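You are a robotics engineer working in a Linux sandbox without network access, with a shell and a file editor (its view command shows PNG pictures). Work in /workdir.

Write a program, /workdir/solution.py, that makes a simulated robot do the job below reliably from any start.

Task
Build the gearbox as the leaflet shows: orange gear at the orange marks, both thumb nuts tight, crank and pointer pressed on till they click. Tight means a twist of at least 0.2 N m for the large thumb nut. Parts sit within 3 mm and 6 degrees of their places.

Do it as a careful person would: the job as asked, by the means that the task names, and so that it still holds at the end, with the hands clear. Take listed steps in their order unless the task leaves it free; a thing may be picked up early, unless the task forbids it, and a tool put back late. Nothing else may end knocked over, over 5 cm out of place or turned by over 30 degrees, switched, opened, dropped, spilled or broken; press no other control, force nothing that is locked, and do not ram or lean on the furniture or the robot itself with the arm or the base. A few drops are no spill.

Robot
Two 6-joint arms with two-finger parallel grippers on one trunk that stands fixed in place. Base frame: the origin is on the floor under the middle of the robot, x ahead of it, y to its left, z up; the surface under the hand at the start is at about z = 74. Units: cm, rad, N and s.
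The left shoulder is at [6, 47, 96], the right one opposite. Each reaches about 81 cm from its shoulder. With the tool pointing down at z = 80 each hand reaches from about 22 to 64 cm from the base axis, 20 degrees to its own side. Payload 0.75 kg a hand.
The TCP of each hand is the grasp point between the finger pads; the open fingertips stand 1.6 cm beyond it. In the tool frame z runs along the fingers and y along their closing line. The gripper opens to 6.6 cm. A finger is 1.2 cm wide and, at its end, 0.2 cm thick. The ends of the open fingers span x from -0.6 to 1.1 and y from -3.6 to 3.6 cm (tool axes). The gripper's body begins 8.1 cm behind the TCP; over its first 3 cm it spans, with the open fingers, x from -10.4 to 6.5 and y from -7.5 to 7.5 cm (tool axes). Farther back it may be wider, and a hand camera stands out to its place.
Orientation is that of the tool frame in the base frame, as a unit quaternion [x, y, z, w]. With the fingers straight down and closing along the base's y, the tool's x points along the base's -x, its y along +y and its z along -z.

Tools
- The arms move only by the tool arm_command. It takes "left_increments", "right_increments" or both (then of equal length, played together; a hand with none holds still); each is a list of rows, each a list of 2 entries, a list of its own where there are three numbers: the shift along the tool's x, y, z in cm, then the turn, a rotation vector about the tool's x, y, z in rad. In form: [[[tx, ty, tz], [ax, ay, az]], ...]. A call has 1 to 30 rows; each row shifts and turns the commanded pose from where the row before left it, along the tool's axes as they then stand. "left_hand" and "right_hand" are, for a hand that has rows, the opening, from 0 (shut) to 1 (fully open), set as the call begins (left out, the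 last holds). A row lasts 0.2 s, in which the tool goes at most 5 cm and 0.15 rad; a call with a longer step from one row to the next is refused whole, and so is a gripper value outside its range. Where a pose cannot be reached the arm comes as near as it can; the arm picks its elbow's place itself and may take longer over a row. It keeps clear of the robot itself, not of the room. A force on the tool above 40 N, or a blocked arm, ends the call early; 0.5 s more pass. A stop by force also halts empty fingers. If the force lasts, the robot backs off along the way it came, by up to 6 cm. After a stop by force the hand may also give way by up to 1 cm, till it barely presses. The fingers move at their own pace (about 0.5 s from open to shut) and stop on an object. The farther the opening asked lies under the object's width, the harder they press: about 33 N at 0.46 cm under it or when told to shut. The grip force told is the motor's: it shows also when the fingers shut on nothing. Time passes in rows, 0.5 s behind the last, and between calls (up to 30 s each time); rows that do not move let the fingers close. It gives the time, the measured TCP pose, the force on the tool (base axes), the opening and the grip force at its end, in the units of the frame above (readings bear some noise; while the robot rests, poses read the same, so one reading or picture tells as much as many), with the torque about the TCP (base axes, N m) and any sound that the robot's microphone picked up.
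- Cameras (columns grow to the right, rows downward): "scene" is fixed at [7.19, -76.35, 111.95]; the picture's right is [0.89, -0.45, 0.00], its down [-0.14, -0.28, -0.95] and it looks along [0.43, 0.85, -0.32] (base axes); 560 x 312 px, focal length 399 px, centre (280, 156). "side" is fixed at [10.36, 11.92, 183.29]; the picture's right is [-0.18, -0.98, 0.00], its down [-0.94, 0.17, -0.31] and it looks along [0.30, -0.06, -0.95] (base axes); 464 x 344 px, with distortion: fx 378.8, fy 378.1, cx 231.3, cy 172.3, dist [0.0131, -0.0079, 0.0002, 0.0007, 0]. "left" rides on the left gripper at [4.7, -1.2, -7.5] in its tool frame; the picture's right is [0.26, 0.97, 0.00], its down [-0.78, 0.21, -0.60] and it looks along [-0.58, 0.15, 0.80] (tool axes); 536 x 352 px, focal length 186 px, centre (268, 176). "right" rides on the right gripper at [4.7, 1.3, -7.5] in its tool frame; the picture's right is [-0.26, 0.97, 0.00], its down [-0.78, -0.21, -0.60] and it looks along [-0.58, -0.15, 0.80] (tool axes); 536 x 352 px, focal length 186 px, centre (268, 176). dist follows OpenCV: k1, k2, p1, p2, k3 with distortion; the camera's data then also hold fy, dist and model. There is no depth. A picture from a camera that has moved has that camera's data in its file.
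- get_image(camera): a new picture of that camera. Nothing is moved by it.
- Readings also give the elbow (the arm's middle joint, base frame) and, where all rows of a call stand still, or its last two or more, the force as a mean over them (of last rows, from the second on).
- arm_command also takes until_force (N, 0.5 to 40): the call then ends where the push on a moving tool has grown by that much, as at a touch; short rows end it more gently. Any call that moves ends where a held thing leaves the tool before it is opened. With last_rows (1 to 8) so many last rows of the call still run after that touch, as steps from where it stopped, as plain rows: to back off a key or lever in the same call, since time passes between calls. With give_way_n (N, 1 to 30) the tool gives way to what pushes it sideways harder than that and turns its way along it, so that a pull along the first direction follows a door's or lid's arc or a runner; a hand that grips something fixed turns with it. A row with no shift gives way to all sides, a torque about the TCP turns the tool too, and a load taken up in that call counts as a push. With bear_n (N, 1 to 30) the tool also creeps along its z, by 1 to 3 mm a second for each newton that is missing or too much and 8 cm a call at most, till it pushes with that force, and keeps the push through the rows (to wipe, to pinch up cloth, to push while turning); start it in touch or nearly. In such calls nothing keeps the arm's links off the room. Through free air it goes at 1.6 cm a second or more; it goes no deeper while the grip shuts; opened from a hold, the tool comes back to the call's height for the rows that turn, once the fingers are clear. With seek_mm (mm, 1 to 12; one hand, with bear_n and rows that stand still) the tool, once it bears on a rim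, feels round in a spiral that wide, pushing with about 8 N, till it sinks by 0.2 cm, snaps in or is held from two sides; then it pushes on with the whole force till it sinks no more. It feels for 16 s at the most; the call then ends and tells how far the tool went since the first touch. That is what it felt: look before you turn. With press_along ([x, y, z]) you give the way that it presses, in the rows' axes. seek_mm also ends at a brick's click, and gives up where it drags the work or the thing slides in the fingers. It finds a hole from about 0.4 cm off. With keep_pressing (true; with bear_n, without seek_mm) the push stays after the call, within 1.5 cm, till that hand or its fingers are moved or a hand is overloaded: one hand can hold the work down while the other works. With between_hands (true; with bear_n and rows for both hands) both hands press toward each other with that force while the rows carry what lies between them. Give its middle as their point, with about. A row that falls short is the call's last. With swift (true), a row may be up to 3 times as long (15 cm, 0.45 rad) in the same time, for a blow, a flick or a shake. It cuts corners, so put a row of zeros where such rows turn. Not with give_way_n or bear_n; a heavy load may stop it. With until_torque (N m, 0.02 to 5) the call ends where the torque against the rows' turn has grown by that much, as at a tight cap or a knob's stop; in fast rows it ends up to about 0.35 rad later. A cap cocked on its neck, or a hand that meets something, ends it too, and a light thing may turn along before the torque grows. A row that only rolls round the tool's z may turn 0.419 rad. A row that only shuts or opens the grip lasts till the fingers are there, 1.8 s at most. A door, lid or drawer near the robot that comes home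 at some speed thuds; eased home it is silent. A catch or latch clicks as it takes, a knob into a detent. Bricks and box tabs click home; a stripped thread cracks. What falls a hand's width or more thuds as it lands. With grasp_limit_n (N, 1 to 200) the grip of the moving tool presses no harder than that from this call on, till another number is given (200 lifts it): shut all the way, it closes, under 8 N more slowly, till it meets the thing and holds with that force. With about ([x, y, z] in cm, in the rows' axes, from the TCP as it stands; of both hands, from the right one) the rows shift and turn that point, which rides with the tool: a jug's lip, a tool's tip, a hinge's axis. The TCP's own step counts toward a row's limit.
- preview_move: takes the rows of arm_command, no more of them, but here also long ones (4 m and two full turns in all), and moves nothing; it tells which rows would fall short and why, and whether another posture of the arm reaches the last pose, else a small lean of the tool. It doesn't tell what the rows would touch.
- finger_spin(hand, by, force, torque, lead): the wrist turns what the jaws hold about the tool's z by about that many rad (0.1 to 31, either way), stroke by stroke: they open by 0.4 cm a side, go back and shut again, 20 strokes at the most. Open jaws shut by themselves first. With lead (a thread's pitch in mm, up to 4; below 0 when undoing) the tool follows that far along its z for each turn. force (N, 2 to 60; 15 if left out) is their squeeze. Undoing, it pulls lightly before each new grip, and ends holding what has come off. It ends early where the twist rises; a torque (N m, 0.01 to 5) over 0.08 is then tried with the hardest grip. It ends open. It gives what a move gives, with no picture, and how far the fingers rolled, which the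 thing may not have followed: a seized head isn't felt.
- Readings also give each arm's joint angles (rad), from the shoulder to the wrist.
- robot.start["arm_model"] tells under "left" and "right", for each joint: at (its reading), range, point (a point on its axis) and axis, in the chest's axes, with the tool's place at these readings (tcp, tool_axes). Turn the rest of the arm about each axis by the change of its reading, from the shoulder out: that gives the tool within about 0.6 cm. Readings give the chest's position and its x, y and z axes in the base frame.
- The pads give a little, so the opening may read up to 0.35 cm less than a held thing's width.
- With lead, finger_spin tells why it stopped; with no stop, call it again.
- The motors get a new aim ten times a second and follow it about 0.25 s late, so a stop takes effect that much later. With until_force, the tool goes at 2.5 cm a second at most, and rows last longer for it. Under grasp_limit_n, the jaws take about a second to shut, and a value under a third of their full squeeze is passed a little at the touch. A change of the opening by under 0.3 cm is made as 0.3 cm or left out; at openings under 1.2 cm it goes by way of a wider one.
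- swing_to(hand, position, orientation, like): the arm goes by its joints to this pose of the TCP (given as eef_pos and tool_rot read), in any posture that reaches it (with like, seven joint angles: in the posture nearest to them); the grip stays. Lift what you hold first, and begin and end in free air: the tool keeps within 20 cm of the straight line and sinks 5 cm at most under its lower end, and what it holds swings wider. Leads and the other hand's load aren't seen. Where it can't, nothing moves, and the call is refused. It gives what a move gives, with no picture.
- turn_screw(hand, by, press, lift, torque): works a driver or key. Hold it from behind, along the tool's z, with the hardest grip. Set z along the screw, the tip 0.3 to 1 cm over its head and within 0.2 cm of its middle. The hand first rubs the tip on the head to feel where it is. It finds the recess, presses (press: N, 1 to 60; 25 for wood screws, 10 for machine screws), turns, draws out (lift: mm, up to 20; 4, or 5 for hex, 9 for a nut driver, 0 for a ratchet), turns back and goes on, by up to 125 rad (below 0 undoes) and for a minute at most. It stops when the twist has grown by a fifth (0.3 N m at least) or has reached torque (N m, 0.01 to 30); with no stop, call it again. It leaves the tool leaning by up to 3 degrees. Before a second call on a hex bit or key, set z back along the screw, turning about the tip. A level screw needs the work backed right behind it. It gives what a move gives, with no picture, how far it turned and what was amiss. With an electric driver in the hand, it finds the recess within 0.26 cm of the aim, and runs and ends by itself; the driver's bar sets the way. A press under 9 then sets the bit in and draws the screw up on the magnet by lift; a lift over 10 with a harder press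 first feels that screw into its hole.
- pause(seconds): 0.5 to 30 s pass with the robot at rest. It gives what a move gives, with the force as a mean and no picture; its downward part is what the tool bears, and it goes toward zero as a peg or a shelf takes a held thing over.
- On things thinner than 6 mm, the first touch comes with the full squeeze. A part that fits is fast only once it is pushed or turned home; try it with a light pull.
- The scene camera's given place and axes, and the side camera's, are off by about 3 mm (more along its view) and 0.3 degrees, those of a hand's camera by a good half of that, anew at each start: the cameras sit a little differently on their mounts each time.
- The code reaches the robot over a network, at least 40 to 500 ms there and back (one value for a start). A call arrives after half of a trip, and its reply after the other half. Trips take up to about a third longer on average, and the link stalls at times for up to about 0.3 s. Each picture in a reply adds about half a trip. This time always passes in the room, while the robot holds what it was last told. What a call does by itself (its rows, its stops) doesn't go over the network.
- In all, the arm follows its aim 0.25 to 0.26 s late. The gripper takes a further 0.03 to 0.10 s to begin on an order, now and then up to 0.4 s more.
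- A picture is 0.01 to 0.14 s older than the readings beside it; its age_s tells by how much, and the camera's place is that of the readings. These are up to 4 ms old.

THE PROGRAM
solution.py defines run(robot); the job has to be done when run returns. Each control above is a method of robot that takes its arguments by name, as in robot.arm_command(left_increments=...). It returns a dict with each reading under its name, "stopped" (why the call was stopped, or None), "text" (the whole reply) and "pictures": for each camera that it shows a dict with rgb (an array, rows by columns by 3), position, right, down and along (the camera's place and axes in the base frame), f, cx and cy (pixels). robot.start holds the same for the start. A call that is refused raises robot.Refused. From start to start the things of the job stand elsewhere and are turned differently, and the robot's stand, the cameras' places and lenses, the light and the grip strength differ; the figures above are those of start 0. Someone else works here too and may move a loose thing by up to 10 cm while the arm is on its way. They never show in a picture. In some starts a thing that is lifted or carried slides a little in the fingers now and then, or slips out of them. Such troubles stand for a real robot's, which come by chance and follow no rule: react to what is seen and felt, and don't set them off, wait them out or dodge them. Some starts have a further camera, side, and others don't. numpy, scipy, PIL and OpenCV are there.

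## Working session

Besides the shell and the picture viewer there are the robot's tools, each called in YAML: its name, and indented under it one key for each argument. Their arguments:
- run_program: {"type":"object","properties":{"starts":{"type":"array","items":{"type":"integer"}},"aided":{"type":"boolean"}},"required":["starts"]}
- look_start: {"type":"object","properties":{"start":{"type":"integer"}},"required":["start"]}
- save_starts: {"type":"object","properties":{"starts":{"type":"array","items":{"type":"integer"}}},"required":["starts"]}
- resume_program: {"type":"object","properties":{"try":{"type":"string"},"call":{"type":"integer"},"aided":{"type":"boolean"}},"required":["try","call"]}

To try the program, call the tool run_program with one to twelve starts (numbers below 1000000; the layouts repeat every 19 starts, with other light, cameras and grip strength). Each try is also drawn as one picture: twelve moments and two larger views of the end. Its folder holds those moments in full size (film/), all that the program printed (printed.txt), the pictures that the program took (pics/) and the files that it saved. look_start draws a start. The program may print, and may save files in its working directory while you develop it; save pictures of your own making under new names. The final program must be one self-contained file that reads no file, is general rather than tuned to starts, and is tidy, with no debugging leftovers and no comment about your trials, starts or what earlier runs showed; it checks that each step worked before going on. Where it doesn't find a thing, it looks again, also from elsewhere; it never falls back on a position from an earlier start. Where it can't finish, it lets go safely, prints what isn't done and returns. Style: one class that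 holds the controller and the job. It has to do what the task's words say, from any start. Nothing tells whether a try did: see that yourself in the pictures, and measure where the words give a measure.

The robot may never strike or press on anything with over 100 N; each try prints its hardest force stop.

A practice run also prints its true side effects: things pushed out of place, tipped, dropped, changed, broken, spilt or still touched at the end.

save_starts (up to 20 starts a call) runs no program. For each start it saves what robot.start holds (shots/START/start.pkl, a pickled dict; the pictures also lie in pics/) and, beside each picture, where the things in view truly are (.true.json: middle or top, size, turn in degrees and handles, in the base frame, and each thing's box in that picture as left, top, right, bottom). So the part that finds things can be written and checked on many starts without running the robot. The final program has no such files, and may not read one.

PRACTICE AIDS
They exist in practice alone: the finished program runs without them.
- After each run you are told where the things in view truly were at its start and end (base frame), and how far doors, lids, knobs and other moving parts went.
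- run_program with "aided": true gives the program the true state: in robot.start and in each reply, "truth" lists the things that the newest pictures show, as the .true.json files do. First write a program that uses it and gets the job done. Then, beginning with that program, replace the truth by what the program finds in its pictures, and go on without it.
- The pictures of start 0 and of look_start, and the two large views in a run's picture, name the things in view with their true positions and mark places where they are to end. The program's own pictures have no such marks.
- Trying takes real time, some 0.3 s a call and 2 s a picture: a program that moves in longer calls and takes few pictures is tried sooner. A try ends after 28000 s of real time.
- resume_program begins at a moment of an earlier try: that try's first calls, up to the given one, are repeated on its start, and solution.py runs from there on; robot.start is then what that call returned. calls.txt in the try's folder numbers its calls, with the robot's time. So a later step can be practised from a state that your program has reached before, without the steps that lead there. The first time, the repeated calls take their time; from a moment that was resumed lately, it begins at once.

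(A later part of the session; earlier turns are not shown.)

```bash
cd /workdir && cat src/c_core.py src/d_motion.py
```

```text
# ---------------------------------------------------------------- the controller

JOINT_OFFSET = np.array([.015, .012, .014, .04, .022, .05])
JOINT_WANDER = np.array([.002, .002, .003, .006, .005, .006])
NO_PUSH = np.zeros(3)
FREE = 1e3
AREA = np.array([[14, -62], [90, 82]])
GRID = np.mgrid[AREA[0, 0]:AREA[1, 0], AREA[0, 1]:AREA[1, 1], TABLE:TABLE + 1].reshape(3, -1).T


def tool_for(target, held, like=None):
    """The tool pose that brings a part held so to the target; with like, the part may spin to keep the tool so."""
    if like is None:
        return target @ inverse(held)
    rot = aligning(like @ held[:3, 2], target[:3, 2]) @ like
    return frame(target[:3, 3] - rot @ held[:3, 3], rot)


def cheapest_way(cost, regrip):
    """The cost and the (grip, place) pairs of the cheapest way from place 0 to place 1, in up to four grips."""
    reached, steps, best = np.r_[0, np.full(cost.shape[1] - 1, np.inf)], [], (np.inf, [])
    for count in range(4):
        taken = reached + cost
        put = taken.min(1)[:, None] + cost + regrip * (count > 0)
        steps.append((taken.argmin(1), put.argmin(0)))
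        reached = put.min(0)
        if reached[1] < best[0]:
            way, place = [], 1
            for source, by in reversed(steps):
                way = [(by[place], source[by[place]]), (by[place], place)] + way
                place = source[by[place]]
            best = reached[1], way
        reached[:2] = np.inf
    return best


class Setback(Exception):
    """Something went wrong that another attempt may put right."""


class Unfinished(Exception):
    """A step could not be done."""


class GearboxBuilder:
    """Builds the gearbox with two soft arms.

    One Kalman filter holds the poses of all parts, the errors of the joints and the mounts of the hand cameras.
    Every picture corrects it by the parts' outlines, and every move is aimed with it.
    """

    def __init__(self, robot):
        self.robot = robot
        self.cov = np.zeros((0, 0))
        self.things = []
        self.hands = [self.new_hand(name) for name in ('left', 'right')]
        self.base = self.new_part('base', base_shape())
        bearing, sleeve, nut = bearing_shape(), sleeve_shape(), nut_shape()
        self.gears = [self.new_part(f'{colour} gear', gear_shape(colour, *more)) for colour, *more in (
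            ('orange', 10, 1.68, 9.3, False), ('blue', 22, 1.74, 7.7, True),
            ('yellow', 22, 2.74, 7.7, True), ('green', 22, 3.74, 9.3, False))]
        self.pointer = self.new_part('pointer', pointer_shape())
        self.crank = self.new_part('crank', crank_shape())
        self.sleeves = [self.new_part('sleeve', sleeve) for _ in STUDS]
        self.bridge = self.new_part('bridge', bridge_shape())
        self.nuts = [self.new_part('thumb nut', nut) for _ in STUDS]
        self.bearings = [self.new_part('bearing', bearing) for _ in range(8)]
        self.parts = [thing for thing in self.things if thing.shape]
        self.leaflet = None
        self.wood, self.paper = np.zeros((2, len(GRID)))
        self.reply = robot.start

    # ------------------------------------------------------------ what is known

    def new_thing(self, name, sigmas, **more):
        at = slice(len(self.cov), len(self.cov) + len(sigmas))
        self.cov = block_diag(self.cov, np.diag(np.square(sigmas)))
        self.things.append(Record(**{'name': name, 'at': at, 'parent': None, 'pose': None, 'shape': None, **more}))
        return self.things[-1]

    def new_part(self, name, kind):
        return self.new_thing(name, np.zeros(6), shape=kind, seat=None, support=None, last=None)

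    def new_hand(self, name):
        start = self.robot.start
        shoulder = np.add(start['arm_model'][name]['point'][1], np.round(start['chest position'], 1))
        hand = self.new_thing(name, np.r_[JOINT_OFFSET, JOINT_WANDER], shoulder=shoulder, side=np.sign(shoulder[1]),
                              error=np.zeros(12), held=None, joints=None, gain=np.ones(3), bias=np.zeros(6), push=NO_PUSH, synced=False, parked=False)
        self.read(hand, start)
        hand.command = links(shoulder, hand.joints)[0]
        picture = start['pictures'][name]
        axes = Rotation.from_matrix(np.array([picture[key] for key in ('right', 'down', 'along')]).T).as_matrix()
        hand.camera = self.new_thing('camera', [.15, .15, .2, .004, .004, .004], parent=hand,
                                     pose=inverse(hand.command) @ frame(picture['position'], axes))
        return hand

    def read(self, hand, reply):
        pose = frame(reply[f'{hand.name}_eef_pos'], Rotation.from_quat(reply[f'{hand.name}_tool_rot']).as_matrix())
        self.set_joints(hand, joints_for(hand.shoulder, pose)[0])
        hand.opening = reply[f'{hand.name}_opening']
        hand.force = np.array(reply.get(f'{hand.name}_mean force', reply[f'{hand.name}_wrist_force']))

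    def set_joints(self, hand, joints):
        """The joints' passing errors fade as the arm moves on."""
        if hand.joints is not None:
            kept = math.exp(-np.linalg.norm(joints - hand.joints))
            at = slice(hand.at.start + 6, hand.at.stop)
            hand.error[6:] *= kept
            self.cov[at] *= kept
            self.cov[:, at] *= kept
            self.cov[at, at] += np.diag(JOINT_WANDER ** 2 * (1 - kept ** 2))
        hand.joints = joints

    def pose_of(self, thing):
        if hasattr(thing, 'joints'):
            return links(thing.shoulder, thing.joints + thing.error[:6] + thing.error[6:])[0]
        return thing.pose if thing.parent is None else self.pose_of(thing.parent) @ thing.pose

    def jacobian(self, thing):
        """The twist of a thing about the origin for a change of each number in the filter."""
        if thing is None:
            return np.zeros((6, len(self.cov)))
        out = self.jacobian(thing.parent)
        if hasattr(thing, 'joints'):
            _, points, axes = links(thing.shoulder, thing.joints + thing.error[:6] + thing.error[6:])
            out[:, thing.at] = np.tile(np.c_[np.cross(points, axes), axes].T, 2)
        elif thing.at is not None:
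            axes = np.eye(3) if thing.parent is None else self.pose_of(thing.parent)[:3, :3]
            out[:, thing.at] = lever(self.pose_of(thing)[:3, 3], axes)
        return out

    def change(self, step):
        for thing in self.things:
            part = step[thing.at]
            if hasattr(thing, 'joints'):
                thing.error += part
            elif thing.pose is not None and part.any():
                thing.pose = frame(thing.pose[:3, 3] + part[:3], turn(part[3:]) @ thing.pose[:3, :3])

    def loosen(self, thing, sigmas, about=None):
        """Allows for a thing having shifted, and turned about a point, by about so much, in its parent's frame."""
        spread = lever(np.zeros(3) if about is None else about - thing.pose[:3, 3], np.eye(3)) * sigmas
        self.cov[thing.at, thing.at] += spread @ spread.T

    def assume(self, thing, pose, sigmas, parent=None):
        """Forgets what was known of a thing and takes it to be at a pose in its parent's frame."""
        thing.pose, thing.parent = pose, parent
        self.cov[thing.at] = self.cov[:, thing.at] = 0
        self.loosen(thing, sigmas)

    def attach(self, thing, parent, sigmas):
        """From now on the thing rides with this parent."""
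        pose = self.pose_of(thing)
        carrier = np.eye(4) if parent is None else self.pose_of(parent)
        rows = np.linalg.solve(lever(pose[:3, 3], carrier[:3, :3]), self.jacobian(thing) - self.jacobian(parent))
        self.cov[thing.at] = rows @ self.cov
        self.cov[:, thing.at] = self.cov @ rows.T
        thing.pose, thing.parent = inverse(carrier) @ pose, parent
        self.loosen(thing, sigmas)

    def pin(self, thing, other, pose, sigmas, axes):
        """Takes as measured that a thing stands to another as it would at this pose; the sigmas are in the given axes."""
        now = self.pose_of(thing)
        rows = np.linalg.solve(lever(now[:3, 3], axes), self.jacobian(thing) - self.jacobian(other))
        miss = np.r_[(pose - now)[:3, 3] @ axes, turn_vector(pose[:3, :3] @ now[:3, :3].T) @ axes]
        gain = self.cov @ rows.T @ np.linalg.inv(rows @ self.cov @ rows.T + np.diag(np.square(sigmas)))
        self.change(gain @ miss)
        self.cov -= gain @ rows @ self.cov

    # ------------------------------------------------------------ seeing

    def photograph(self, hand):
        picture = self.robot.get_image(camera=hand.name)['pictures'][hand.name]
        rgb = picture['rgb'][:int(picture['cy'] + .4 * picture['f'])]
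        gain = wood_gain(rgb)
        if gain is not None:
            hand.gain = gain
        view = Record(hand=hand, joints=hand.joints, camera=self.pose_of(hand.camera), rgb=(rgb * hand.gain).astype(np.float32),
                      f=picture['f'], centre=np.array([picture['cx'], picture['cy']]) - .5)
        view.maps = colour_maps(view.rgb)
        view.masks = colour_masks(view)
        covered = np.zeros(rgb.shape[:2], np.uint8)
        for part in finger(-1, hand.opening) + finger(1, hand.opening):
            fill(covered, hull(view, apply(inverse(hand.camera.pose), part.points))[1])
        view.free = 255 - cv2.dilate(covered, np.ones((7, 7), np.uint8))
        return view

    def in_view(self, view, farthest=45.):
        to_camera = inverse(view.camera)
        found = []
        for part in self.parts:
            if part.pose is not None:
                centre = apply(to_camera @ self.pose_of(part), part.shape.centre)
                if -part.shape.radius < centre[2] and np.linalg.norm(centre) < farthest + part.shape.radius:
                    pixels = project(view, apply(to_camera @ self.pose_of(part), part.shape.points))
                    if (pixels.max(0) > 0).all() and (pixels.min(0) < view.free.shape[::-1]).all():
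                        found.append(part)
        return found

    def visible_outline(self, view, thing, others):
        camera, pose = self.pose_of(view.hand.camera), self.pose_of(thing)
        samples = outline(view, thing.shape.edges, inverse(camera) @ pose)
        points, eye = apply(pose, samples.points), camera[:3, 3]
        rays = (points - eye) / np.linalg.norm(points - eye, axis=1)[:, None]
        keep = np.ones(len(points), bool)
        for other in others:
            to_other = inverse(self.pose_of(other))
            toward = apply(inverse(to_other), other.shape.centre) - eye
            near = toward @ toward - (rays @ toward) ** 2 < (other.shape.radius + .3) ** 2
            solids = [part for part in other.shape.bulk if other is not thing or part.colour is None]
            if near.any() and (other is not thing or thing is self.base):
                keep[near] &= ~hidden(solids, apply(to_other, eye), apply(to_other, points[near]), .12)
        return select(samples, keep)

    def match_teeth(self, view, gear):
        """Spins a gear's model so that its teeth lie where the picture has them."""
        teeth = gear.shape.teeth
        angles = np.arange(8 * teeth.count) * np.pi / (4 * teeth.count)
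        points = np.c_[ring(teeth.radius, count=len(angles)), np.full(len(angles), teeth.level)]
        pixels = project(view, apply(inverse(self.pose_of(view.hand.camera)) @ self.pose_of(gear), points))[None]
        free = (pick(view.free, pixels)[0] > 200) & (pixels[0] > 0).all(1)
        level = pick(view.maps[gear.shape.colour], pixels)[0]
        level = (level - sum(np.roll(level, k) for k in range(-4, 4)) / 8) * free
        wave = level @ np.exp(1j * teeth.count * angles)
        if abs(wave) > 2:
            gear.pose = spun(gear.pose, np.angle(wave) / teeth.count)
            axis = gear.pose[:3, 2]
            self.cov[gear.at, gear.at][3:, 3:] += np.outer(axis, axis) * (.5 / teeth.count) ** 2

    def edge_rows(self, view, thing, samples, share, farthest=24):
        """How far the picture's edges lie from a thing's outline, and how a twist of the thing moves that."""
        camera = self.pose_of(view.hand.camera)
        points = apply(self.pose_of(thing), samples.points)
        seen = apply(inverse(camera), points)
        slope = np.c_[samples.normals, -(samples.normals * seen[:, :2]).sum(1) / seen[:, 2]]
        slope = view.f / seen[:, 2:] * slope @ camera[:3, :3].T
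        rows = np.c_[slope, np.cross(points, slope)]
        relative = self.jacobian(thing) - self.jacobian(view.hand.camera)
        spread = np.sqrt(np.maximum(((rows @ (relative @ self.cov @ relative.T)) * rows).sum(1), 0))
        reach = int(max(3, share * min(2.5 * np.percentile(spread, 80), farthest)))
        found, clear = find_edges(view, project(view, seen), samples.normals, samples.colours, reach)
        return Record(rows=rows, relative=relative, found=found, clear=clear > .14, sigmas=samples.sigmas, reach=reach)

    def correct(self, view, things, farthest=24):
        """Fits the things' outlines to the picture; each thing's support tells how much of its outline was found."""
        others, total, samples, gain = self.in_view(view), np.zeros(len(self.cov)), {}, None
        for thing in things:
            thing.support = None
        for stage, share in enumerate((1, .5, .25, .1, 0)):
            fits = []
            for thing in things:
                if stage in (0, 2):
                    if thing.shape.teeth:
                        self.match_teeth(view, thing)
                    samples[id(thing)] = self.visible_outline(view, thing, others)
                if len(samples[id(thing)].points) >= 14:
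                    fit = self.edge_rows(view, thing, samples[id(thing)], share, farthest)
                    if stage >= 3:
                        thing.support = np.mean(fit.clear & (np.abs(fit.found) < 1.2 + .3 * fit.sigmas))
                    if stage < 3 or thing.support > .4:
                        fits.append(fit)
            step, gain = self.solve(fits, total)
            self.change(step)
            total += step
        if gain is not None:
            self.cov -= gain @ self.cov
            self.cov = (self.cov + self.cov.T) / 2
        view.camera = self.pose_of(view.hand.camera)

    def solve(self, fits, total):
        """One robust step of the filter, given how far it has gone from its prior, and the filter's gain."""
        if not fits:
            return -total, None
        relative = np.vstack([fit.relative for fit in fits])
        spread = self.cov @ relative.T
        step = np.zeros(len(total))
        for _ in range(3):
            weights, pulls = [], []
            for fit in fits:
                scale = fit.sigmas * max(.6, fit.reach / 4)
                miss = (fit.found - fit.rows @ (fit.relative @ step)) / scale
                weight = fit.clear / scale ** 2 / (1 + miss ** 2) / max(1, len(scale) / 30)
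                swell = fit.rows.T @ weight / (weight.sum() + 1 / .25 ** 2)
                weights.append(fit.rows.T @ (fit.rows * weight[:, None]) - np.outer(swell, fit.rows.T @ weight))
                pulls.append(fit.rows.T @ (weight * fit.found) - swell * (weight @ fit.found))
            weight = block_diag(*weights)
            blend = spread @ np.linalg.inv(np.eye(len(weight)) + weight @ relative @ spread)
            step = blend @ (np.concatenate(pulls) + weight @ relative @ total) - total
        return step, blend @ weight @ relative

    def fit_mount(self, view):
        """Finds from the fingertips in the picture how the camera sits on the hand."""
        hand = view.hand
        tips = Record(parent=hand, pose=np.eye(4), at=None)
        total, free = np.zeros(len(self.cov)), view.free
        view.free = np.full_like(free, 255)
        for share in (1.3, .7, .4, .2, 0):
            samples = outline(view, [finger(side, hand.opening)[0] for side in (-1, 1)], inverse(hand.camera.pose))
            step, gain = self.solve([self.edge_rows(view, tips, select(samples, samples.points[:, 2] > -.8), share)], total)
            self.change(step)
            total += step
        self.cov -= gain @ self.cov
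        view.free = free

    def look(self, hand):
        view = self.photograph(hand)
        self.cov[hand.at, hand.at][6:, 6:] += np.diag(np.square(.25 * JOINT_WANDER))
        self.correct(view, self.in_view(view, 32.))
        return view

    # ------------------------------------------------------------ moving

    def call(self, tool, **arguments):
        self.reply = getattr(self.robot, tool)(**arguments)
        for hand in self.hands:
            self.read(hand, self.reply)
        return self.reply

    def sync(self, hand):
        """Sets the commanded pose outright, in free air, so that it is known again."""
        try:
            reply = self.call('swing_to', hand=hand.name, position=hand.command[:3, 3].tolist(),
                              orientation=Rotation.from_matrix(hand.command[:3, :3]).as_quat().tolist(),
                              like=list(self.reply[f'{hand.name}_joint angles']))
            hand.synced = not reply['stopped']
        except self.robot.Refused:
            hand.synced = False

    def send(self, hand, poses, opening=None, **options):
        """Plays the poses as the hand's commands, one row each. True if the call ran to its end."""
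        rows = []
        for pose in poses:
            step = inverse(hand.command) @ pose
            vector = turn_vector(step[:3, :3])
            count = int(max(np.linalg.norm(step[:3, 3]) / 4.8, np.linalg.norm(vector) / .145)) + 1
            rows += [[(turn(-vector * k / count) @ step[:3, 3] / count).tolist(), (vector / count).tolist()]
                     for k in range(count)]
            hand.command = pose
        if opening is not None:
            options[f'{hand.name}_hand'] = min(1., opening / WIDEST)
        hand.parked = False
        for first in range(0, len(rows), 30):
            reply = self.call('arm_command', **{f'{hand.name}_increments': rows[first:first + 30]}, **options)
            if reply['stopped'] or 'out of reach' in reply['text']:
                hand.command, hand.synced = links(hand.shoulder, hand.joints)[0], False
                if hand.held and 'left the tool' in (reply['stopped'] or ''):
                    self.dropped(hand)
                return False
        return True

    def follow(self, hand, path, opening=None, push=NO_PUSH, free=False, **options):
        """Leads the joints along true joint angles, each command ahead by its joint's sag and friction.

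        The fingertips' push (N) changes to the new one on the way.
        From moves through free air, what the model of the joints misses is learnt.
        """
        path = np.array(path) - hand.error[:6] - hand.error[6:]
        mark, way, poses = hand.joints - sag(hand.shoulder, hand.joints, hand.push), np.zeros(6), []
        for row, q in enumerate(path):
            bend = sag(hand.shoulder, q, hand.push + (push - hand.push) * (row + 1) / len(path))
            aim = q - bend
            moved = np.abs(aim - mark) > 7e-4
            way[moved], mark[moved] = np.sign(aim - mark)[moved], aim[moved]
            poses.append(links(hand.shoulder, aim - hand.bias + way * (FRICTION + LOAD_FRICTION * np.abs(bend)))[0])
        done = self.send(hand, poses, opening, **options)
        if done and free and hand.synced and not hand.push.any():
            hand.bias += .06 * np.clip(hand.joints - path[-1], -.005, .005) * np.abs(way)
        hand.push = push * done
        return done

    def lean(self, hand, push, rows=4):
        """Changes the fingertips' push where they are."""
        return self.follow(hand, [hand.joints + hand.error[:6] + hand.error[6:]] * rows, push=push)

    def line(self, hand, start, goal, speed, about=np.zeros(3)):
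        """Joint angles, one set a row, that take a point on the tool straight from one pose to another."""
        vector = turn_vector(goal[:3, :3] @ start[:3, :3].T)
        first, last = apply(start, about), apply(goal, about)
        count = int(max(np.linalg.norm(last - first), 18 * np.linalg.norm(vector)) / (.2 * speed) * 1.3) + 2
        poses = []
        for share in np.sin(np.arange(1, count + 1) / count * np.pi / 2):
            rot = turn(vector * share) @ start[:3, :3]
            poses.append(frame(first + share * (last - first) - rot @ about, rot))
        return list(joints_for(hand.shoulder, np.array(poses), STRETCH + .6)[0])

    def move(self, hand, goal, speed=5., **options):
        return self.follow(hand, self.line(hand, self.pose_of(hand), goal, speed), **options)

    def rise(self, hand, height, speed=4.):
        return self.move(hand, shifted(self.pose_of(hand), height * UP), speed)

    def set_jaws(self, hand, opening, **options):
        self.send(hand, [hand.command], opening, **options)

    def clear_pose(self, hand, pose):
        """The pose, raised over all that stands on the table and drawn back from the leaflet."""
        points = np.vstack([FINGERTIP] + [part.points for part in HAND_BODY[:3]])
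        if hand.held:
            points = np.vstack([points, apply(hand.held.pose, hand.held.shape.points)])
        floor = TABLE + (12.8 if self.crank.seat is None else 15.)
        pose = shifted(pose, UP * max(0, floor - apply(pose, points)[:, 2].min()))
        if self.leaflet is not None:
            along, up, out = apply(inverse(self.leaflet) @ pose, points).T
            beside = np.maximum(np.abs(along) - LEAFLET[0] / 2 - 2, 0) + np.maximum(up - LEAFLET[1] - 2, 0)
            pose = shifted(pose, self.leaflet[:3, 2] * max(0, (3 - 2 * beside - out).max()))
        return pose

    def travel(self, hand, goal, opening=None):
        """Goes up, across and down to the goal, with the other arm out of the way."""
        for other in self.hands:
            if other is not hand and not other.parked and abs(goal[1, 3]) < 40:
                self.park(other)
        start = self.pose_of(hand)
        top, end = self.clear_pose(hand, start), self.clear_pose(hand, goal)
        path = self.line(hand, start, shifted(start, UP * (top[2, 3] - start[2, 3])), 12.) if top[2, 3] > start[2, 3] + .1 else []
        if not hand.synced:
            if path and not self.follow(hand, path):
                return False
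            path = []
            self.sync(hand)
        first, last = (joints_for(hand.shoulder, pose, STRETCH)[0] for pose in (top, end))
        count = int(np.max(np.abs(last - first) / [.06, .07, .09, .11, .11, .13]) * 1.2) + 2
        for share in np.arange(1, count + 1) / count:
            pose = links(hand.shoulder, first + (last - first) * (share - .4 * np.sin(2 * np.pi * share) / np.pi))[0]
            path.append(joints_for(hand.shoulder, self.clear_pose(hand, pose), STRETCH)[0])
        return self.follow(hand, path + self.line(hand, end, goal, 10.), opening, free=True)

    def park(self, hand):
        hand.parked = self.travel(hand, frame([hand.shoulder[0] + 24, hand.side * 44, TABLE + 24], leaning(-.15 * hand.side, 0)))

    def viewing(self, hand, target, distance, heading=0., tilt=0.):
        """A tool pose that has the target in the clear part of the picture, from a heading beside the arm's own."""
        x, y = (target - hand.shoulder)[:2]
        poses, leans = [], np.arange(-.45, .95, .05)
        for lean in leans:
            rot = leaning(math.atan2(y, x) + heading, lean)
            sight = rot @ hand.camera.pose[:3, :3] @ [0, -.4, .92]
            poses.append(frame(target - distance * sight - rot @ hand.camera.pose[:3, 3], rot))
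        q, reach = joints_for(hand.shoulder, np.array(poses))
        awkward = np.maximum(np.abs(reach - 44) - 13, 0) + 20 * np.maximum(q[:, 4] - 2, 0)
        return poses[np.argmin(awkward + np.abs(leans - tilt))]
```

```bash
cd /workdir && cat src/e_find.py
```

```text
    # ------------------------------------------------------------ finding

    def ground(self, view, pixel, level):
        """Where a pixel's ray meets a level."""
        camera = view.camera
        ray = camera[:3, :3] @ np.r_[(pixel - view.centre) / view.f, 1]
        return camera[:3, 3] + ray * (level - camera[2, 3]) / min(ray[2], -1e-3)

    def known_pixels(self, view, without=None):
        """For each pixel the number of the colour that known parts should give it."""
        out = np.zeros(view.free.shape, np.uint8)
        for part in self.in_view(view, 70.):
            if without is None or without is not part and without is not part.parent:
                drawn = paint(view, part.shape.looks, inverse(view.camera) @ self.pose_of(part), out.shape)
                out[drawn > 0] = drawn[drawn > 0]
        return out

    def could_lie_at(self, place):
        before = self.leaflet is None or apply(inverse(self.leaflet), place)[2] > 0 or abs(apply(inverse(self.leaflet), place)[0]) > 30
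        return before and (AREA[0] < place[:2]).all() and (place[:2] < AREA[1]).all()

    def in_range(self, view, place):
        """Whether a place is seen near and steeply enough to tell things apart."""
        ray = view.camera[:3, 3] - place
        return np.linalg.norm(ray) < min(46, 1.75 * ray[2])

    def blobs(self, view, kind):
        """Windows on the patches of a part's colour that no known part accounts for; notes which pixels can tell."""
        known = self.known_pixels(view, self.base if kind is self.base.shape else None)
        view.usable = (view.free > 0) & ~grown((known > 0) & ((known != COLOURS.index('dark')) | (kind.colour == 'dark')), 3)
        for colour in {'yellow', 'green', 'blue', 'orange', 'white' if kind is self.base.shape else 'blue'}:
            if all(part.shows != colour for part in kind.looks):
                view.usable &= ~view.masks[colour][0]
        floor = view.masks['wood'][0] | view.masks['pale'][0] | grown(known, 2)
        found = []
        for mask in view.masks[kind.colour]:
            mask = mask & view.usable
            joined = cv2.morphologyEx(mask.astype(np.uint8), cv2.MORPH_CLOSE if kind.colour == 'seal' else cv2.MORPH_OPEN, np.ones((2, 2)))
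            _, labels, boxes, middles = cv2.connectedComponentsWithStats(joined)
            for label in np.flatnonzero(boxes[1:, 4] > 25) + 1:
                place = self.ground(view, middles[label], kind.level + .7)
                seen = apply(inverse(view.camera), place)
                size = 2 * kind.radius * view.f / seen[2]
                if not (self.in_range(view, place) and .25 < boxes[label, 2:4].max() / size < 2.4 and self.could_lie_at(place)):
                    continue
                blob = filled(grown(labels == label, 1) & mask, kind.colour == 'seal') & view.usable
                around = grown(blob, 6) & ~grown(blob, 3) & (view.free > 0)
                if floor[around].sum() < .55 * around.sum():
                    continue
                width = min(1.1 * boxes[label, 2:4].max() + size, 700)
                zoom, corner = 90 / width, middles[label] - width / 2
                cut = lambda picture: cv2.warpAffine(picture.astype(np.float32), np.c_[zoom * np.eye(2), (.5 - corner) * zoom - .5], (90, 90))
                others = {COLOURS.index(part.shows): cut(view.masks[part.shows][0]) for part in kind.looks
                          if part.shows not in (None, kind.colour)}
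                found.append(Record(view=view, corner=corner, zoom=zoom, mask=cut(blob), usable=cut(view.usable) > .5, others=others,
                                    place=place, pixel=middles[label], middle=middle_of(cut(blob)),
                                    whole=(view.free[grown(blob, 2)] > 0).all() and not (blob[0].any() or blob[:, [0, -1]].any())))
        return found

    def likeness(self, kind, blob, pose):
        """How well a part at a pose covers a blob, and how far the blob's middle lies from that of its picture."""
        drawn = paint(blob.view, kind.looks, inverse(blob.view.camera) @ pose, blob.mask.shape, blob.corner, blob.zoom)
        own = drawn == COLOURS.index(kind.colour)
        seen = own & blob.usable
        if not seen.any():
            return 0., np.zeros(2)
        both = blob.mask[seen].sum()
        value = both / (max(seen.sum(), .6 * own.sum()) + blob.mask.sum() - both)
        for number, mask in blob.others.items():
            patch = (drawn == number) & blob.usable
            value *= .7 + .3 * (mask[patch].sum() + 3) / (patch.sum() + 5)
        return value, (blob.middle - middle_of(seen)) / blob.zoom

    def guesses(self, kind, blob):
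        """For each way that a part can lie, the two poses that look most like a blob."""
        found, steps = [], 48 if kind.radius > 8 else 20
        for number, rest in enumerate(kind.rests):
            trials = []
            for step in range(1 if abs(rest[2, 2]) > .99 and not kind.symmetry else steps // (kind.symmetry or 1)):
                pose = self.resting(kind, about_z(2 * np.pi * step / steps) @ rest, blob.place, kind.level)
                for _ in range(3):
                    value, miss = self.likeness(kind, blob, pose)
                    pose = shifted(pose, blob.place - self.ground(blob.view, blob.pixel - miss, kind.level + .7))
                    if value < .1:
                        break
                trials.append(Record(value=value - .05 * (number > 0), pose=pose, centre=apply(pose, kind.centre),
                                     upright=number == 0, view=blob.view))
            found += sorted(trials, key=lambda trial: -trial.value)[:2]
        return sorted(found, key=lambda trial: -trial.value)

    def candidates(self, views, kind):
        """Where the pictures show something like a part of this kind that isn't known, the likeliest first."""
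        found = [self.guesses(kind, blob)[0] for view in views for blob in self.blobs(view, kind)]
        found, places = sorted((one for one in found if one.value > .45), key=lambda one: -one.value), []
        for one in found:
            near = [place for place in places if np.linalg.norm((place.centre - one.centre)[:2]) < max(2.6, kind.radius)]
            if not near:
                one.values = {}
                places.append(one)
            (near or [one])[0].values.setdefault(id(one.view), one.value - .45)
        return sorted(places, key=lambda place: -sum(list(place.values.values())[:3]))

    def votes(self, kind, pose, views, slack):
        """For each picture that can tell, how well it shows the part at a pose or within the slack of it, and its blob."""
        found = []
        for view in views:
            to_camera = inverse(view.camera) @ pose
            centre = apply(to_camera, kind.centre)
            if centre[2] < 5:
                continue
            pixel, scale, trials = project(view, centre[None])[0], centre[2] / view.f, []
            for blob in view.blobs:
                if np.linalg.norm(blob.pixel - pixel) * scale < .8 * kind.radius + 2 * slack:
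                    shift = view.camera[:3, :2] @ self.likeness(kind, blob, pose)[1] * scale
                    value = self.likeness(kind, blob, shifted(pose, shift))[0] * math.exp(-.15 * shift @ shift / slack ** 2)
                    trials.append((value, blob))
            if trials:
                value, blob = max(trials, key=lambda trial: trial[0])
                found.append((max(value, .25), 1. if blob.whole else .4, blob))
            elif (pick(view.usable.view(np.uint8), project(view, apply(to_camera, kind.points[::7]))[None], 0) > 0).mean() > .9:
                found.append((.25, .5, None))
        return found

    def recognise(self, views, kind, slack):
        """The poses in which the pictures agree that a part of this kind lies that isn't known, the likeliest first."""
        for view in views:
            view.blobs = self.blobs(view, kind)

        def score(pose):
            votes = np.array([vote[:2] for vote in self.votes(kind, pose, views, slack)] + [(.4, .2)])
            lowest = apply(pose, kind.points)[:, 2].min() - kind.level
            return votes[:, 0] @ votes[:, 1] / votes[:, 1].sum() - .06 * max(0, abs(lowest) - .3) ** 2 / slack

        ways = .2 * math.sqrt(kind.radius) * np.eye(3)[:2 if kind is self.base.shape else 3]
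        slides = [lambda pose, size, way=way: shifted(pose, size * way) for way in ways]
        turns = [lambda pose, size, axis=axis: turned(pose, size * axis, apply(pose, kind.centre)) for axis in .2 * np.eye(3)]
        left, found = sorted((blob for view in views for blob in view.blobs), key=lambda blob: (not blob.whole, blob.zoom)), []
        while left:
            starts = [(score(one.pose) - .03 * (not one.upright), one) for one in self.guesses(kind, left.pop(0)) if one.value > .35]
            trials = []
            for value, one in sorted(starts, key=lambda start: -start[0])[:4]:
                if value > max(.36, max(start[0] for start in starts) - .12):
                    value, pose = climb(score, one.pose, slides + turns[2:])
                    trials.append(Record(value=value - .03 * (not one.upright), pose=pose, rests=True))
                    if kind is not self.base.shape and .45 < value < .8:
                        value, pose = climb(score, pose, slides + turns)
                        trials.append(Record(value=value - .07, pose=pose, rests=False))
            best = max(trials, key=lambda trial: trial.value, default=None)
            if best and best.value > .48:
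                seen = [blob for value, _, blob in self.votes(kind, best.pose, views, slack) if value > .5]
                best.centre, best.views = apply(best.pose, kind.centre), len(seen)
                found.append(best)
                if best.value > .62:
                    left = [blob for blob in left if not any(blob.view is other.view and np.linalg.norm(blob.pixel - other.pixel) < 8 for other in seen)]
        found.sort(key=lambda one: -(one.value - .4) * min(one.views, 4) ** .5)
        return [one for k, one in enumerate(found)
                if all(np.linalg.norm((one.centre - other.centre)[:2]) > max(2, .8 * kind.radius) for other in found[:k])]

    def sight(self, view, part, pose):
        """Takes a recognised pose as a rough measurement, and fits the outline from there."""
        ray = (pose - self.pose_of(view.hand.camera))[:3, 3]
        self.pin(part, view.hand.camera, pose, [.15, .15, 1., .1, .1, .05], aligning(UP, ray / np.linalg.norm(ray)))
        self.correct(view, [part], 5)

    def map_table(self, view):
        """Notes for each square centimetre of the table that is in sight whether it shows wood or something pale."""
        seen = apply(inverse(view.camera), GRID)
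        near = np.flatnonzero((seen[:, 2] > 5) & (np.linalg.norm(seen, axis=1) < 55))
        pixels = np.round(project(view, seen[near])).astype(int)
        inside = (pixels >= 0).all(1) & (pixels < view.free.shape[::-1]).all(1)
        near, (u, v) = near[inside], pixels[inside].T
        clear = (view.free[v, u] > 0) & ~grown(self.known_pixels(view), 3)[v, u]
        near, u, v = near[clear], u[clear], v[clear]
        self.wood[near] += .5 * (2. * view.masks['wood'][0][v, u] - 1 - self.wood[near])
        self.paper[near] += .5 * (view.masks['pale'][0][v, u] - self.paper[near])

    def on_table(self, values, points):
        """What a map of the table holds at these points."""
        cells = np.clip(np.round(points[..., :2] - AREA[0]).astype(int), 0, AREA[1] - AREA[0] - 1)
        return values.reshape(AREA[1] - AREA[0])[cells[..., 0], cells[..., 1]]

    def find_leaflet(self):
        """Finds the leaflet's lower edge, behind the base, with wood before it and paper behind it."""
        along = np.arange(-20, 21, 2.)
        strips = [np.array([(x, y) for x in depths for y in ys]) for depths, ys in (
            ((-2, -1), along), ((1, 2), along), ((1, 2, 3), (-24, -23, 23, 24)))]
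        places = self.pose_of(self.base)[:2, 3] + np.mgrid[10:34:.5, -18:18].reshape(2, -1).T
        best = 0.
        for heading in np.radians(np.arange(-40, 41, 2)):
            before, behind, beside = (places[:, None] + strip @ about_z(heading)[:2, :2].T for strip in strips)
            scores = self.on_table(self.wood, before).mean(1) + self.on_table(self.paper - self.wood, behind).mean(1) / 2
            scores += .3 * self.on_table(self.wood, beside).mean(1)
            if scores.max() > best:
                best, place, yaw = scores.max(), places[scores.argmax()], heading
        if best > .9:
            self.leaflet = frame([*place, TABLE], about_z(yaw) @ about_y(LEAFLET_LEAN) @ np.array([[0, 0, -1], [-1, 0, 0], [0, 1, 0]]))

    def view_of(self, hand, target, distance, heading=0., tilt=0.):
        self.travel(hand, self.clear_pose(hand, self.viewing(hand, target, distance, heading, tilt)))
        view = self.look(hand)
        self.map_table(view)
        return view

    def find_base(self, hand):
        """Finds the base in this hand's pictures, however far it or the arm is from where it was thought to be."""
        spots = [] if self.base.pose is None else [self.base.pose[:2, 3]]
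        for x, y in spots + [(47, 0), (52, 12), (40, 12), (40, -12), (52, -12), (30, 0)]:
            self.travel(hand, self.viewing(hand, np.array([x, y, TABLE]), 31., .6 * hand.side))
            view = self.photograph(hand)
            for found in self.recognise([view], self.base.shape, 1.)[:1]:
                if self.base.pose is None:
                    self.assume(self.base, found.pose, [4, 4, .01, .001, .001, .3])
                self.sight(view, self.base, found.pose)
                if (self.base.support or 0) > .6:
                    return
        raise Unfinished('the base was not found')

    def missing(self, kind=None):
        return [part for part in self.parts if part.pose is None and (kind is None or part.shape is kind)]

    def lose(self, part):
        part.last, part.pose, part.parent, part.seat = apply(self.pose_of(part), part.shape.centre), None, None, None

    def inspect(self, kind, place):
        """Looks at a place closely from two or three sides, and takes over the parts of a kind that it recognises."""
        hand, views = self.hands[int(place[1] < 0)], []
        for heading, tilt in ((.6, .45), (-.6, .25), (0, -.15)):
            views.append(self.view_of(hand, place, 21., heading * hand.side, tilt))
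            found = [one for one in self.recognise(views, kind, .4) if one.value > .6 and one.views > 1] if len(views) > 1 else []
            for part, one in zip(self.missing(kind), found):
                tilt = .03 if one.rests else .12
                self.assume(part, one.pose, [.25, .25, .25, tilt, tilt, .1])
                self.correct(views[-1], [part], 7)
                part.found = one
            if any(np.linalg.norm(one.centre - place) < kind.radius + 2 for one in found):
                return

    def search(self, spots, views=()):
        """Takes pictures of spots on the table, each from a heading, and inspects what looks like a missing part."""
        views = list(views)
        for x, y, heading in spots:
            hand = self.hands[int(y < 0)]
            views.append(self.view_of(hand, np.array([x, y, TABLE]), 31., heading * hand.side))
            del views[-1].maps, views[-1].rgb
        for kind in {id(part.shape): part.shape for part in self.missing()}.values():
            for place in self.candidates(views, kind)[:len(self.missing(kind)) + 3]:
                known = [apply(self.pose_of(part), part.shape.centre) for part in self.parts if part.pose is not None]
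                if self.missing(kind) and np.linalg.norm(known - place.centre, axis=1).min() > 2:
                    self.inspect(kind, place.centre)

    def survey(self, shift=0., views=()):
        spots = [(30, 8, .4), (46, 22, 0), (62, 22, 0), (66, 40, 0), (56, 58, .3), (45, 42, 0), (34, 58, .2), (24, 46, 0), (28, 32, .3)]
        self.search([(x + 5 * shift, y + 4 * shift if side > 0 else min(8 - y, -2) - 4 * shift, heading + .4 * shift)
                     for side in (1, -1) for x, y, heading in spots], views)

    def find_lost(self):
        """Looks for the parts that have gone from their places, near these places."""
        for part in self.missing():
            for reach in (0, 9):
                if part.pose is None and part.last is not None:
                    x, y = np.clip(part.last[:2], (24, -55), (66, 65))
                    self.search([(x - reach, y, .5), (x + reach, y, -.3), (x, y - reach, 0), (x, y + reach, .5)][:4 if reach else 2])
            part.last = None

    def get_ready(self):
        """Learns how the cameras and joints sit, and where the base, the leaflet and the parts are."""
        views = []
        for hand in self.hands:
            self.park(hand)
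            self.fit_mount(self.photograph(hand))
        for hand in self.hands[::-1]:
            self.find_base(hand)
            place = self.base.pose[:3, 3].copy()
            for ahead, distance, heading, tilt in ((14, 31, .6, .35), (0, 25, .9, .1), (0, 25, 0, 0), (0, 25, .5, .6)):
                views.append(self.view_of(hand, place + [ahead, 0, 0], distance, heading * hand.side, tilt))
                del views[-1].maps, views[-1].rgb
                if ahead:
                    self.find_leaflet()
        self.survey(views=views)
        self.find_leaflet()
```

```bash
cd /workdir && cat src/f_plan.py src/g_hand.py
```

```text
    # ------------------------------------------------------------ planning

    def obstacles(self, without=None):
        found = [apply(self.pose_of(part), part.shape.cloud) for part in self.parts
                 if part.pose is not None and part is not without and not any(part is hand.held for hand in self.hands)]
        if self.leaflet is not None:
            sheet = np.mgrid[-LEAFLET[0] / 2 - 1:LEAFLET[0] / 2 + 1.1:2, 0:LEAFLET[1] + 1.5:2, 1:2].reshape(3, -1).T
            found.append(apply(self.leaflet, sheet))
        return np.vstack(found)

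    def posture_cost(self, hand, poses):
        """How awkward tool poses, and those just above them, are for an arm; infinite out of reach."""
        cost = 3 * np.arccos(np.clip(-poses[..., 2, 2], -1, 1)) ** 2
        for lift in (0, 2.5):
            q, distance = joints_for(hand.shoulder - lift * UP, poses)
            _, lean, _, roll, pitch, twist = np.moveaxis(q, -1, 0)
            fine = (24 < distance) & (distance < STRETCH) & (.32 < pitch) & (pitch < 2.05) & (np.abs(roll) < 2.5)
            fine &= (np.abs(twist) < 2.85) & (lean < 1.15)
            cost = cost + np.where(fine, .06 * np.maximum(distance - 56, 0) ** 2 + .06 * twist ** 2 + .15 * roll ** 2
                                   + 3 * np.maximum(.65 - pitch, 0) ** 2, np.inf)
        corners = np.vstack([part.points for part in HAND_BODY[:3]])
        lowest = (poses[..., 2, :3] @ corners.T).min(-1) + poses[..., 2, 3]
        return np.where(lowest > TABLE + .5, cost, np.inf)

    def contact_cost(self, pose, opening, points, graze):
        """How near the hand comes to the table and to the points; infinite if it touches, or its fingertips more than graze them."""
        points = apply(inverse(pose), points[np.linalg.norm(points - pose[:3, 3], axis=1) < 24])
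        fingers = finger(-1, opening) + finger(1, opening)
        cost = 0.
        for part in fingers + HAND_BODY:
            fine = part is fingers[0] or part is fingers[3]
            gap = apply(pose, part.points)[:, 2].min() - TABLE + .3 * fine
            if len(points):
                gap = min(gap, depth_in(part, points).min())
            gap = gap * 4 + .3 if fine else gap
            if gap < .5 - 4 * graze * fine:
                return np.inf
            cost += max(0, 2 - gap) ** 2
        return cost

    def best_pose(self, costs, poses, opening, points, graze=0.):
        """The whole cost and the number of the best of the tool poses, whose postures cost so much."""
        best = np.inf, None
        for number in np.argsort(costs):
            if costs[number] >= best[0]:
                break
            cost = costs[number] + self.contact_cost(poses[number], opening, points, graze)
            if cost < best[0]:
                best = cost, number
        return best

    def alike(self, part, pose):
        """The poses in which a part lies just as in this one."""
        count = part.shape.symmetry or 24
        return np.array([spun(pose, 2 * np.pi * k / count) for k in range(count)])

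    def resting(self, kind, rot, spot, level=TABLE):
        return frame(np.r_[spot[:2] - (rot @ kind.centre)[:2], level - (kind.points @ rot[2]).min()], rot)

    def stopovers(self, part):
        """Poses in which the part could be set down on the bare table to be gripped anew."""
        others = self.obstacles(part)[:, :2]
        found = []
        for spot in np.mgrid[22:64:5, -40:50:6].reshape(2, -1).T:
            if self.on_table(self.wood, ring(2, spot, 8)).min() < .3:
                continue
            for rest in part.shape.stable:
                headings = 1 if rest[2, 2] > .99 and not part.shape.symmetry else 12
                for heading in 2 * np.pi * np.arange(headings) / headings:
                    pose = self.resting(part.shape, about_z(heading) @ rest, spot)
                    own = apply(pose, part.shape.cloud[::5])[:, :2]
                    near = others[np.linalg.norm(others - spot, axis=1) < part.shape.radius + 3]
                    if self.on_table(self.wood, own).min() > .3 and (not len(near) or np.linalg.norm(own[:, None] - near, axis=2).min() > 2.5):
                        found.append(self.alike(part, pose))
        return found

    def plan(self, part, targets, hands=None):
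        """The first grip on the cheapest way to one of the targets, straight or by way of the table."""
        options = [(hand, grip) for hand in hands or self.hands for grip in part.shape.grips]
        places = [self.alike(part, self.pose_of(part)), np.array(targets)]
        points = self.obstacles(part)
        postures, exact, cost = {}, {}, np.zeros((len(options), 0))
        for more in (False, True):
            places += self.stopovers(part) if more else []
            for place in range(cost.shape[1], len(places)):
                for hand in hands or self.hands:
                    mine = [k for k, option in enumerate(options) if option[0] is hand]
                    tools = places[place][None] @ np.array([options[k][1].frame for k in mine])[:, None]
                    postures.update({(k, place): row for k, row in zip(mine, self.posture_cost(hand, tools))})
                cost = np.c_[cost, [postures[k, place].min() + options[k][1].cost / 2 for k in range(len(options))]]
            while True:
                total, way = cheapest_way(cost, part.shape.regrip)
                unsure = [edge for edge in way if edge not in exact]
                if not unsure:
                    break
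                for k, place in unsure:
                    grip = options[k][1]
                    value, exact[k, place] = self.best_pose(postures[k, place], places[place] @ grip.frame, grip.width + .9, points)
                    cost[k, place] = value + grip.cost / 2
            if total < part.shape.regrip + .5:
                break
        if not way:
            return None
        (k, _), (_, place) = way[:2]
        hand, grip = options[k]
        return Record(cost=total, hand=hand, grip=grip, take=places[0][exact[k, 0]] @ grip.frame, final=place == 1, targets=places[place])

    def plan_put(self, hand, targets):
        """The cost of the best of the targets for the held part, as it is held, and that target."""
        tools = targets @ inverse(hand.held.pose)
        cost, number = self.best_pose(self.posture_cost(hand, tools), tools, hand.opening + .9, self.obstacles(), graze=.3)
        return cost, None if number is None else targets[number]

    # ------------------------------------------------------------ handling

    def dropped(self, hand):
        part, hand.held = hand.held, None
        self.lose(part)
        raise Setback(f'the {part.name} slipped out of the fingers')

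    def may_slide(self, hand, amount=1.):
        """Allows for the held part having slid and swivelled between the fingertips."""
        self.loosen(hand.held, amount * np.array([.06, .02, .06, .008, .035, .015]), FINGERTIP - .5 * UP)

    def may_have_moved(self, amount=1.):
        """Allows for the base having been pushed along the table."""
        self.loosen(self.base, amount * np.array([.1, .1, 0, 0, 0, .01]))

    def refit(self, view, part, poses):
        """Starts the fit of a part's outline anew, from the likeliest of some poses."""
        others = self.in_view(view)

        def score(pose):
            part.pose = pose
            samples = self.visible_outline(view, part, others)
            if len(samples.points) < 14:
                return 0.
            pixels = project(view, apply(inverse(view.camera) @ self.pose_of(part), samples.points))
            found, clear = find_edges(view, pixels, samples.normals, samples.colours, 7)
            return np.mean((clear > .14) * np.exp(-(found / 5) ** 2))
        part.pose = max(poses, key=score)

    def check_hold(self, hand, amount=1.):
        """Looks at the held part, and finds it anew if it has slid or swivelled far between the fingertips."""
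        part = hand.held
        if hand.opening < .4:
            self.dropped(hand)
        self.may_slide(hand, amount)
        view = self.look(hand)
        if part.support is not None and part.support < .6:
            down = -self.pose_of(hand)[2, :3] * [1, 0, 1]
            self.refit(view, part, [shifted(turned(part.pose, [0, angle, 0], FINGERTIP - .5 * UP), slide * down)
                                    for slide in (0, .3, -.3) for angle in np.r_[0, np.arange(-.8, .81, .16 / part.shape.radius ** .5)]])
            self.may_slide(hand, 2.)
            self.correct(view, [part], 10)

    def steer(self, hand, goal, point, tolerance, tries=4, looks=True):
        """Moves until a point that rides on the tool is within a tolerance (x, y, z) of where goal() has it."""
        for _ in range(tries):
            self.move(hand, goal(), 4., free=True)
            if looks:
                self.check_hold(hand, .3) if hand.held else self.look(hand)
            if np.linalg.norm((apply(goal(), point) - apply(self.pose_of(hand), point)) / tolerance) < 1:
                return True
        return False

    def grasp_pose(self, part, plan):
        like = plan.take[:3, :3] if part.shape.symmetry == 0 else None
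        poses = [tool_for(pose, inverse(plan.grip.frame), like) for pose in self.alike(part, self.pose_of(part))[:2]]
        return max(poses[:max(1, part.shape.symmetry)], key=lambda pose: np.trace(pose[:3, :3].T @ plan.take[:3, :3]))

    def expect(self, hand, part):
        """Looks whether a part still lies where it was."""
        self.look(hand)
        if part.support is not None and part.support < .4:
            self.lose(part)
            raise Setback(f'the {part.name} is not where it was')

    def take(self, part, plan):
        hand, width = plan.hand, plan.grip.width
        above = lambda height: lambda: shifted(self.grasp_pose(part, plan), height * UP)
        self.travel(hand, above(5)(), min(WIDEST, width + (2. if part.shape.teeth else 1.1)))
        self.loosen(part, [.2, .2, .05, .01, .01, .02])
        self.expect(hand, part)
        self.steer(hand, above(2 if part.shape.teeth else 1.3), FINGERTIP, [.25, .25, .5])
        self.steer(hand, above(0), FINGERTIP, [.13, .13, .09], looks=False)
        self.expect(hand, part)
        if np.linalg.norm((above(0)() - self.pose_of(hand))[:3, 3] / [.17, .17, .12]) > 1:
            self.steer(hand, above(0), FINGERTIP, [.13, .13, .09], looks=False)
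        self.set_jaws(hand, 0)
        if not width - .6 < hand.opening < width + .3:
            self.set_jaws(hand, min(WIDEST, max(width, hand.opening) + 1.1))
            self.rise(hand, 3.)
            self.lose(part)
            raise Setback(f'the fingers missed the {part.name}')
        hand.held, part.seat = part, None
        self.attach(part, hand, [.04, .12, .04, .015, .02, .02])
        self.rise(hand, 2.5, 3.)
        self.check_hold(hand)

    def aim_at(self, hand, targets, parent=None):
        """Chooses among the targets, which ride with a parent, and returns how the held part is to be put there."""
        target = self.plan_put(hand, targets)[1]
        if target is None:
            return None
        return Record(hand=hand, part=hand.held, parent=parent, like=(target @ inverse(hand.held.pose))[:3, :3],
                      seat=target if parent is None else inverse(self.pose_of(parent)) @ target)

    def seat_of(self, put):
        return put.seat if put.parent is None else self.pose_of(put.parent) @ put.seat

    def carrying_pose(self, put, height, aside=np.zeros(3)):
        target = shifted(self.seat_of(put), height * UP + aside)
        return tool_for(target, put.part.pose, put.like if put.part.shape.symmetry == 0 else None)

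    def height(self, put):
        return (self.pose_of(put.part) - self.seat_of(put))[2, 3]

    def carry(self, put, height, aside=np.zeros(3)):
        self.travel(put.hand, self.carrying_pose(put, height, aside))
        self.check_hold(put.hand)

    def hover(self, put, height, tolerance=.08, tries=4, aside=lambda: np.zeros(3)):
        goal = lambda: self.carrying_pose(put, height, aside())
        return self.steer(put.hand, goal, put.part.pose[:3, 3], [tolerance, tolerance, .2], tries)

    def work(self, put, aim, twist, wiggle, force=2., turns=2):
        """Twists the held part to and fro and leads it round a small circle, under a light push."""
        hand, count = put.hand, 8 * turns
        start = shifted(aim, UP * ((self.pose_of(hand) - aim)[2, 3] - .04))
        middle, poses = apply(start, put.part.pose[:3, 3]), []
        for row in range(1, count + 2):
            phase, size = min(row, count) * np.pi / 4, wiggle * min(1, row / 4, max(0, count - row) / 3)
            poses.append(shifted(turned(start, twist * math.sin(phase) * UP, middle), size * np.array([math.cos(phase), math.sin(phase), 0])))
        path = joints_for(hand.shoulder, np.array(poses), STRETCH + .6)[0]
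        hand.push = -force * UP
        self.follow(hand, path, push=hand.push)

    def lower(self, put, height, stride=.3, twist=0., wiggle=0., tries=3, aside=np.zeros(3)):
        """Lowers the held part to a height over its seat, working it loose where it sticks. False if it stays stuck."""
        aim, level, stalls = self.carrying_pose(put, 0, aside), self.height(put), 0
        while True:
            level = max(height, level - stride)
            self.move(put.hand, shifted(aim, level * UP), max(1.5, 2 * stride))
            lag = self.height(put) - level
            if lag > .2 or lag > .1 and put.hand.force[2] > 4:
                if stalls == tries:
                    return False
                stalls += 1
                self.work(put, aim, twist, wiggle * stalls)
                level = self.height(put)
            elif level == height:
                return True

    def let_go(self, put, sigmas, about=None):
        hand = put.hand
        if hand.push.any():
            self.lean(hand, NO_PUSH, 2)
        hand.held = None
        self.attach(put.part, put.parent, np.zeros(6))
        self.loosen(put.part, sigmas, about)
        self.set_jaws(hand, min(WIDEST, hand.opening + 1.))

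    def set_down(self, hand, targets=None):
        """Sets the held part down on the bare table, at one of the targets if that can be done."""
        put = None if targets is None else self.aim_at(hand, shifted_all(targets, .1))
        if put is None:
            put = self.aim_at(hand, shifted_all(np.vstack(self.stopovers(hand.held)), .1))
        if put is None:
            raise Unfinished(f'there is no place to set the {hand.held.name} down')
        self.carry(put, 2.)
        self.hover(put, .6, .3, 2)
        self.lower(put, -.5, .25, tries=0)
        self.let_go(put, [.1, .1, .1, .04, .04, .04])
        self.rise(hand, 4.)
        self.expect(hand, put.part)
```

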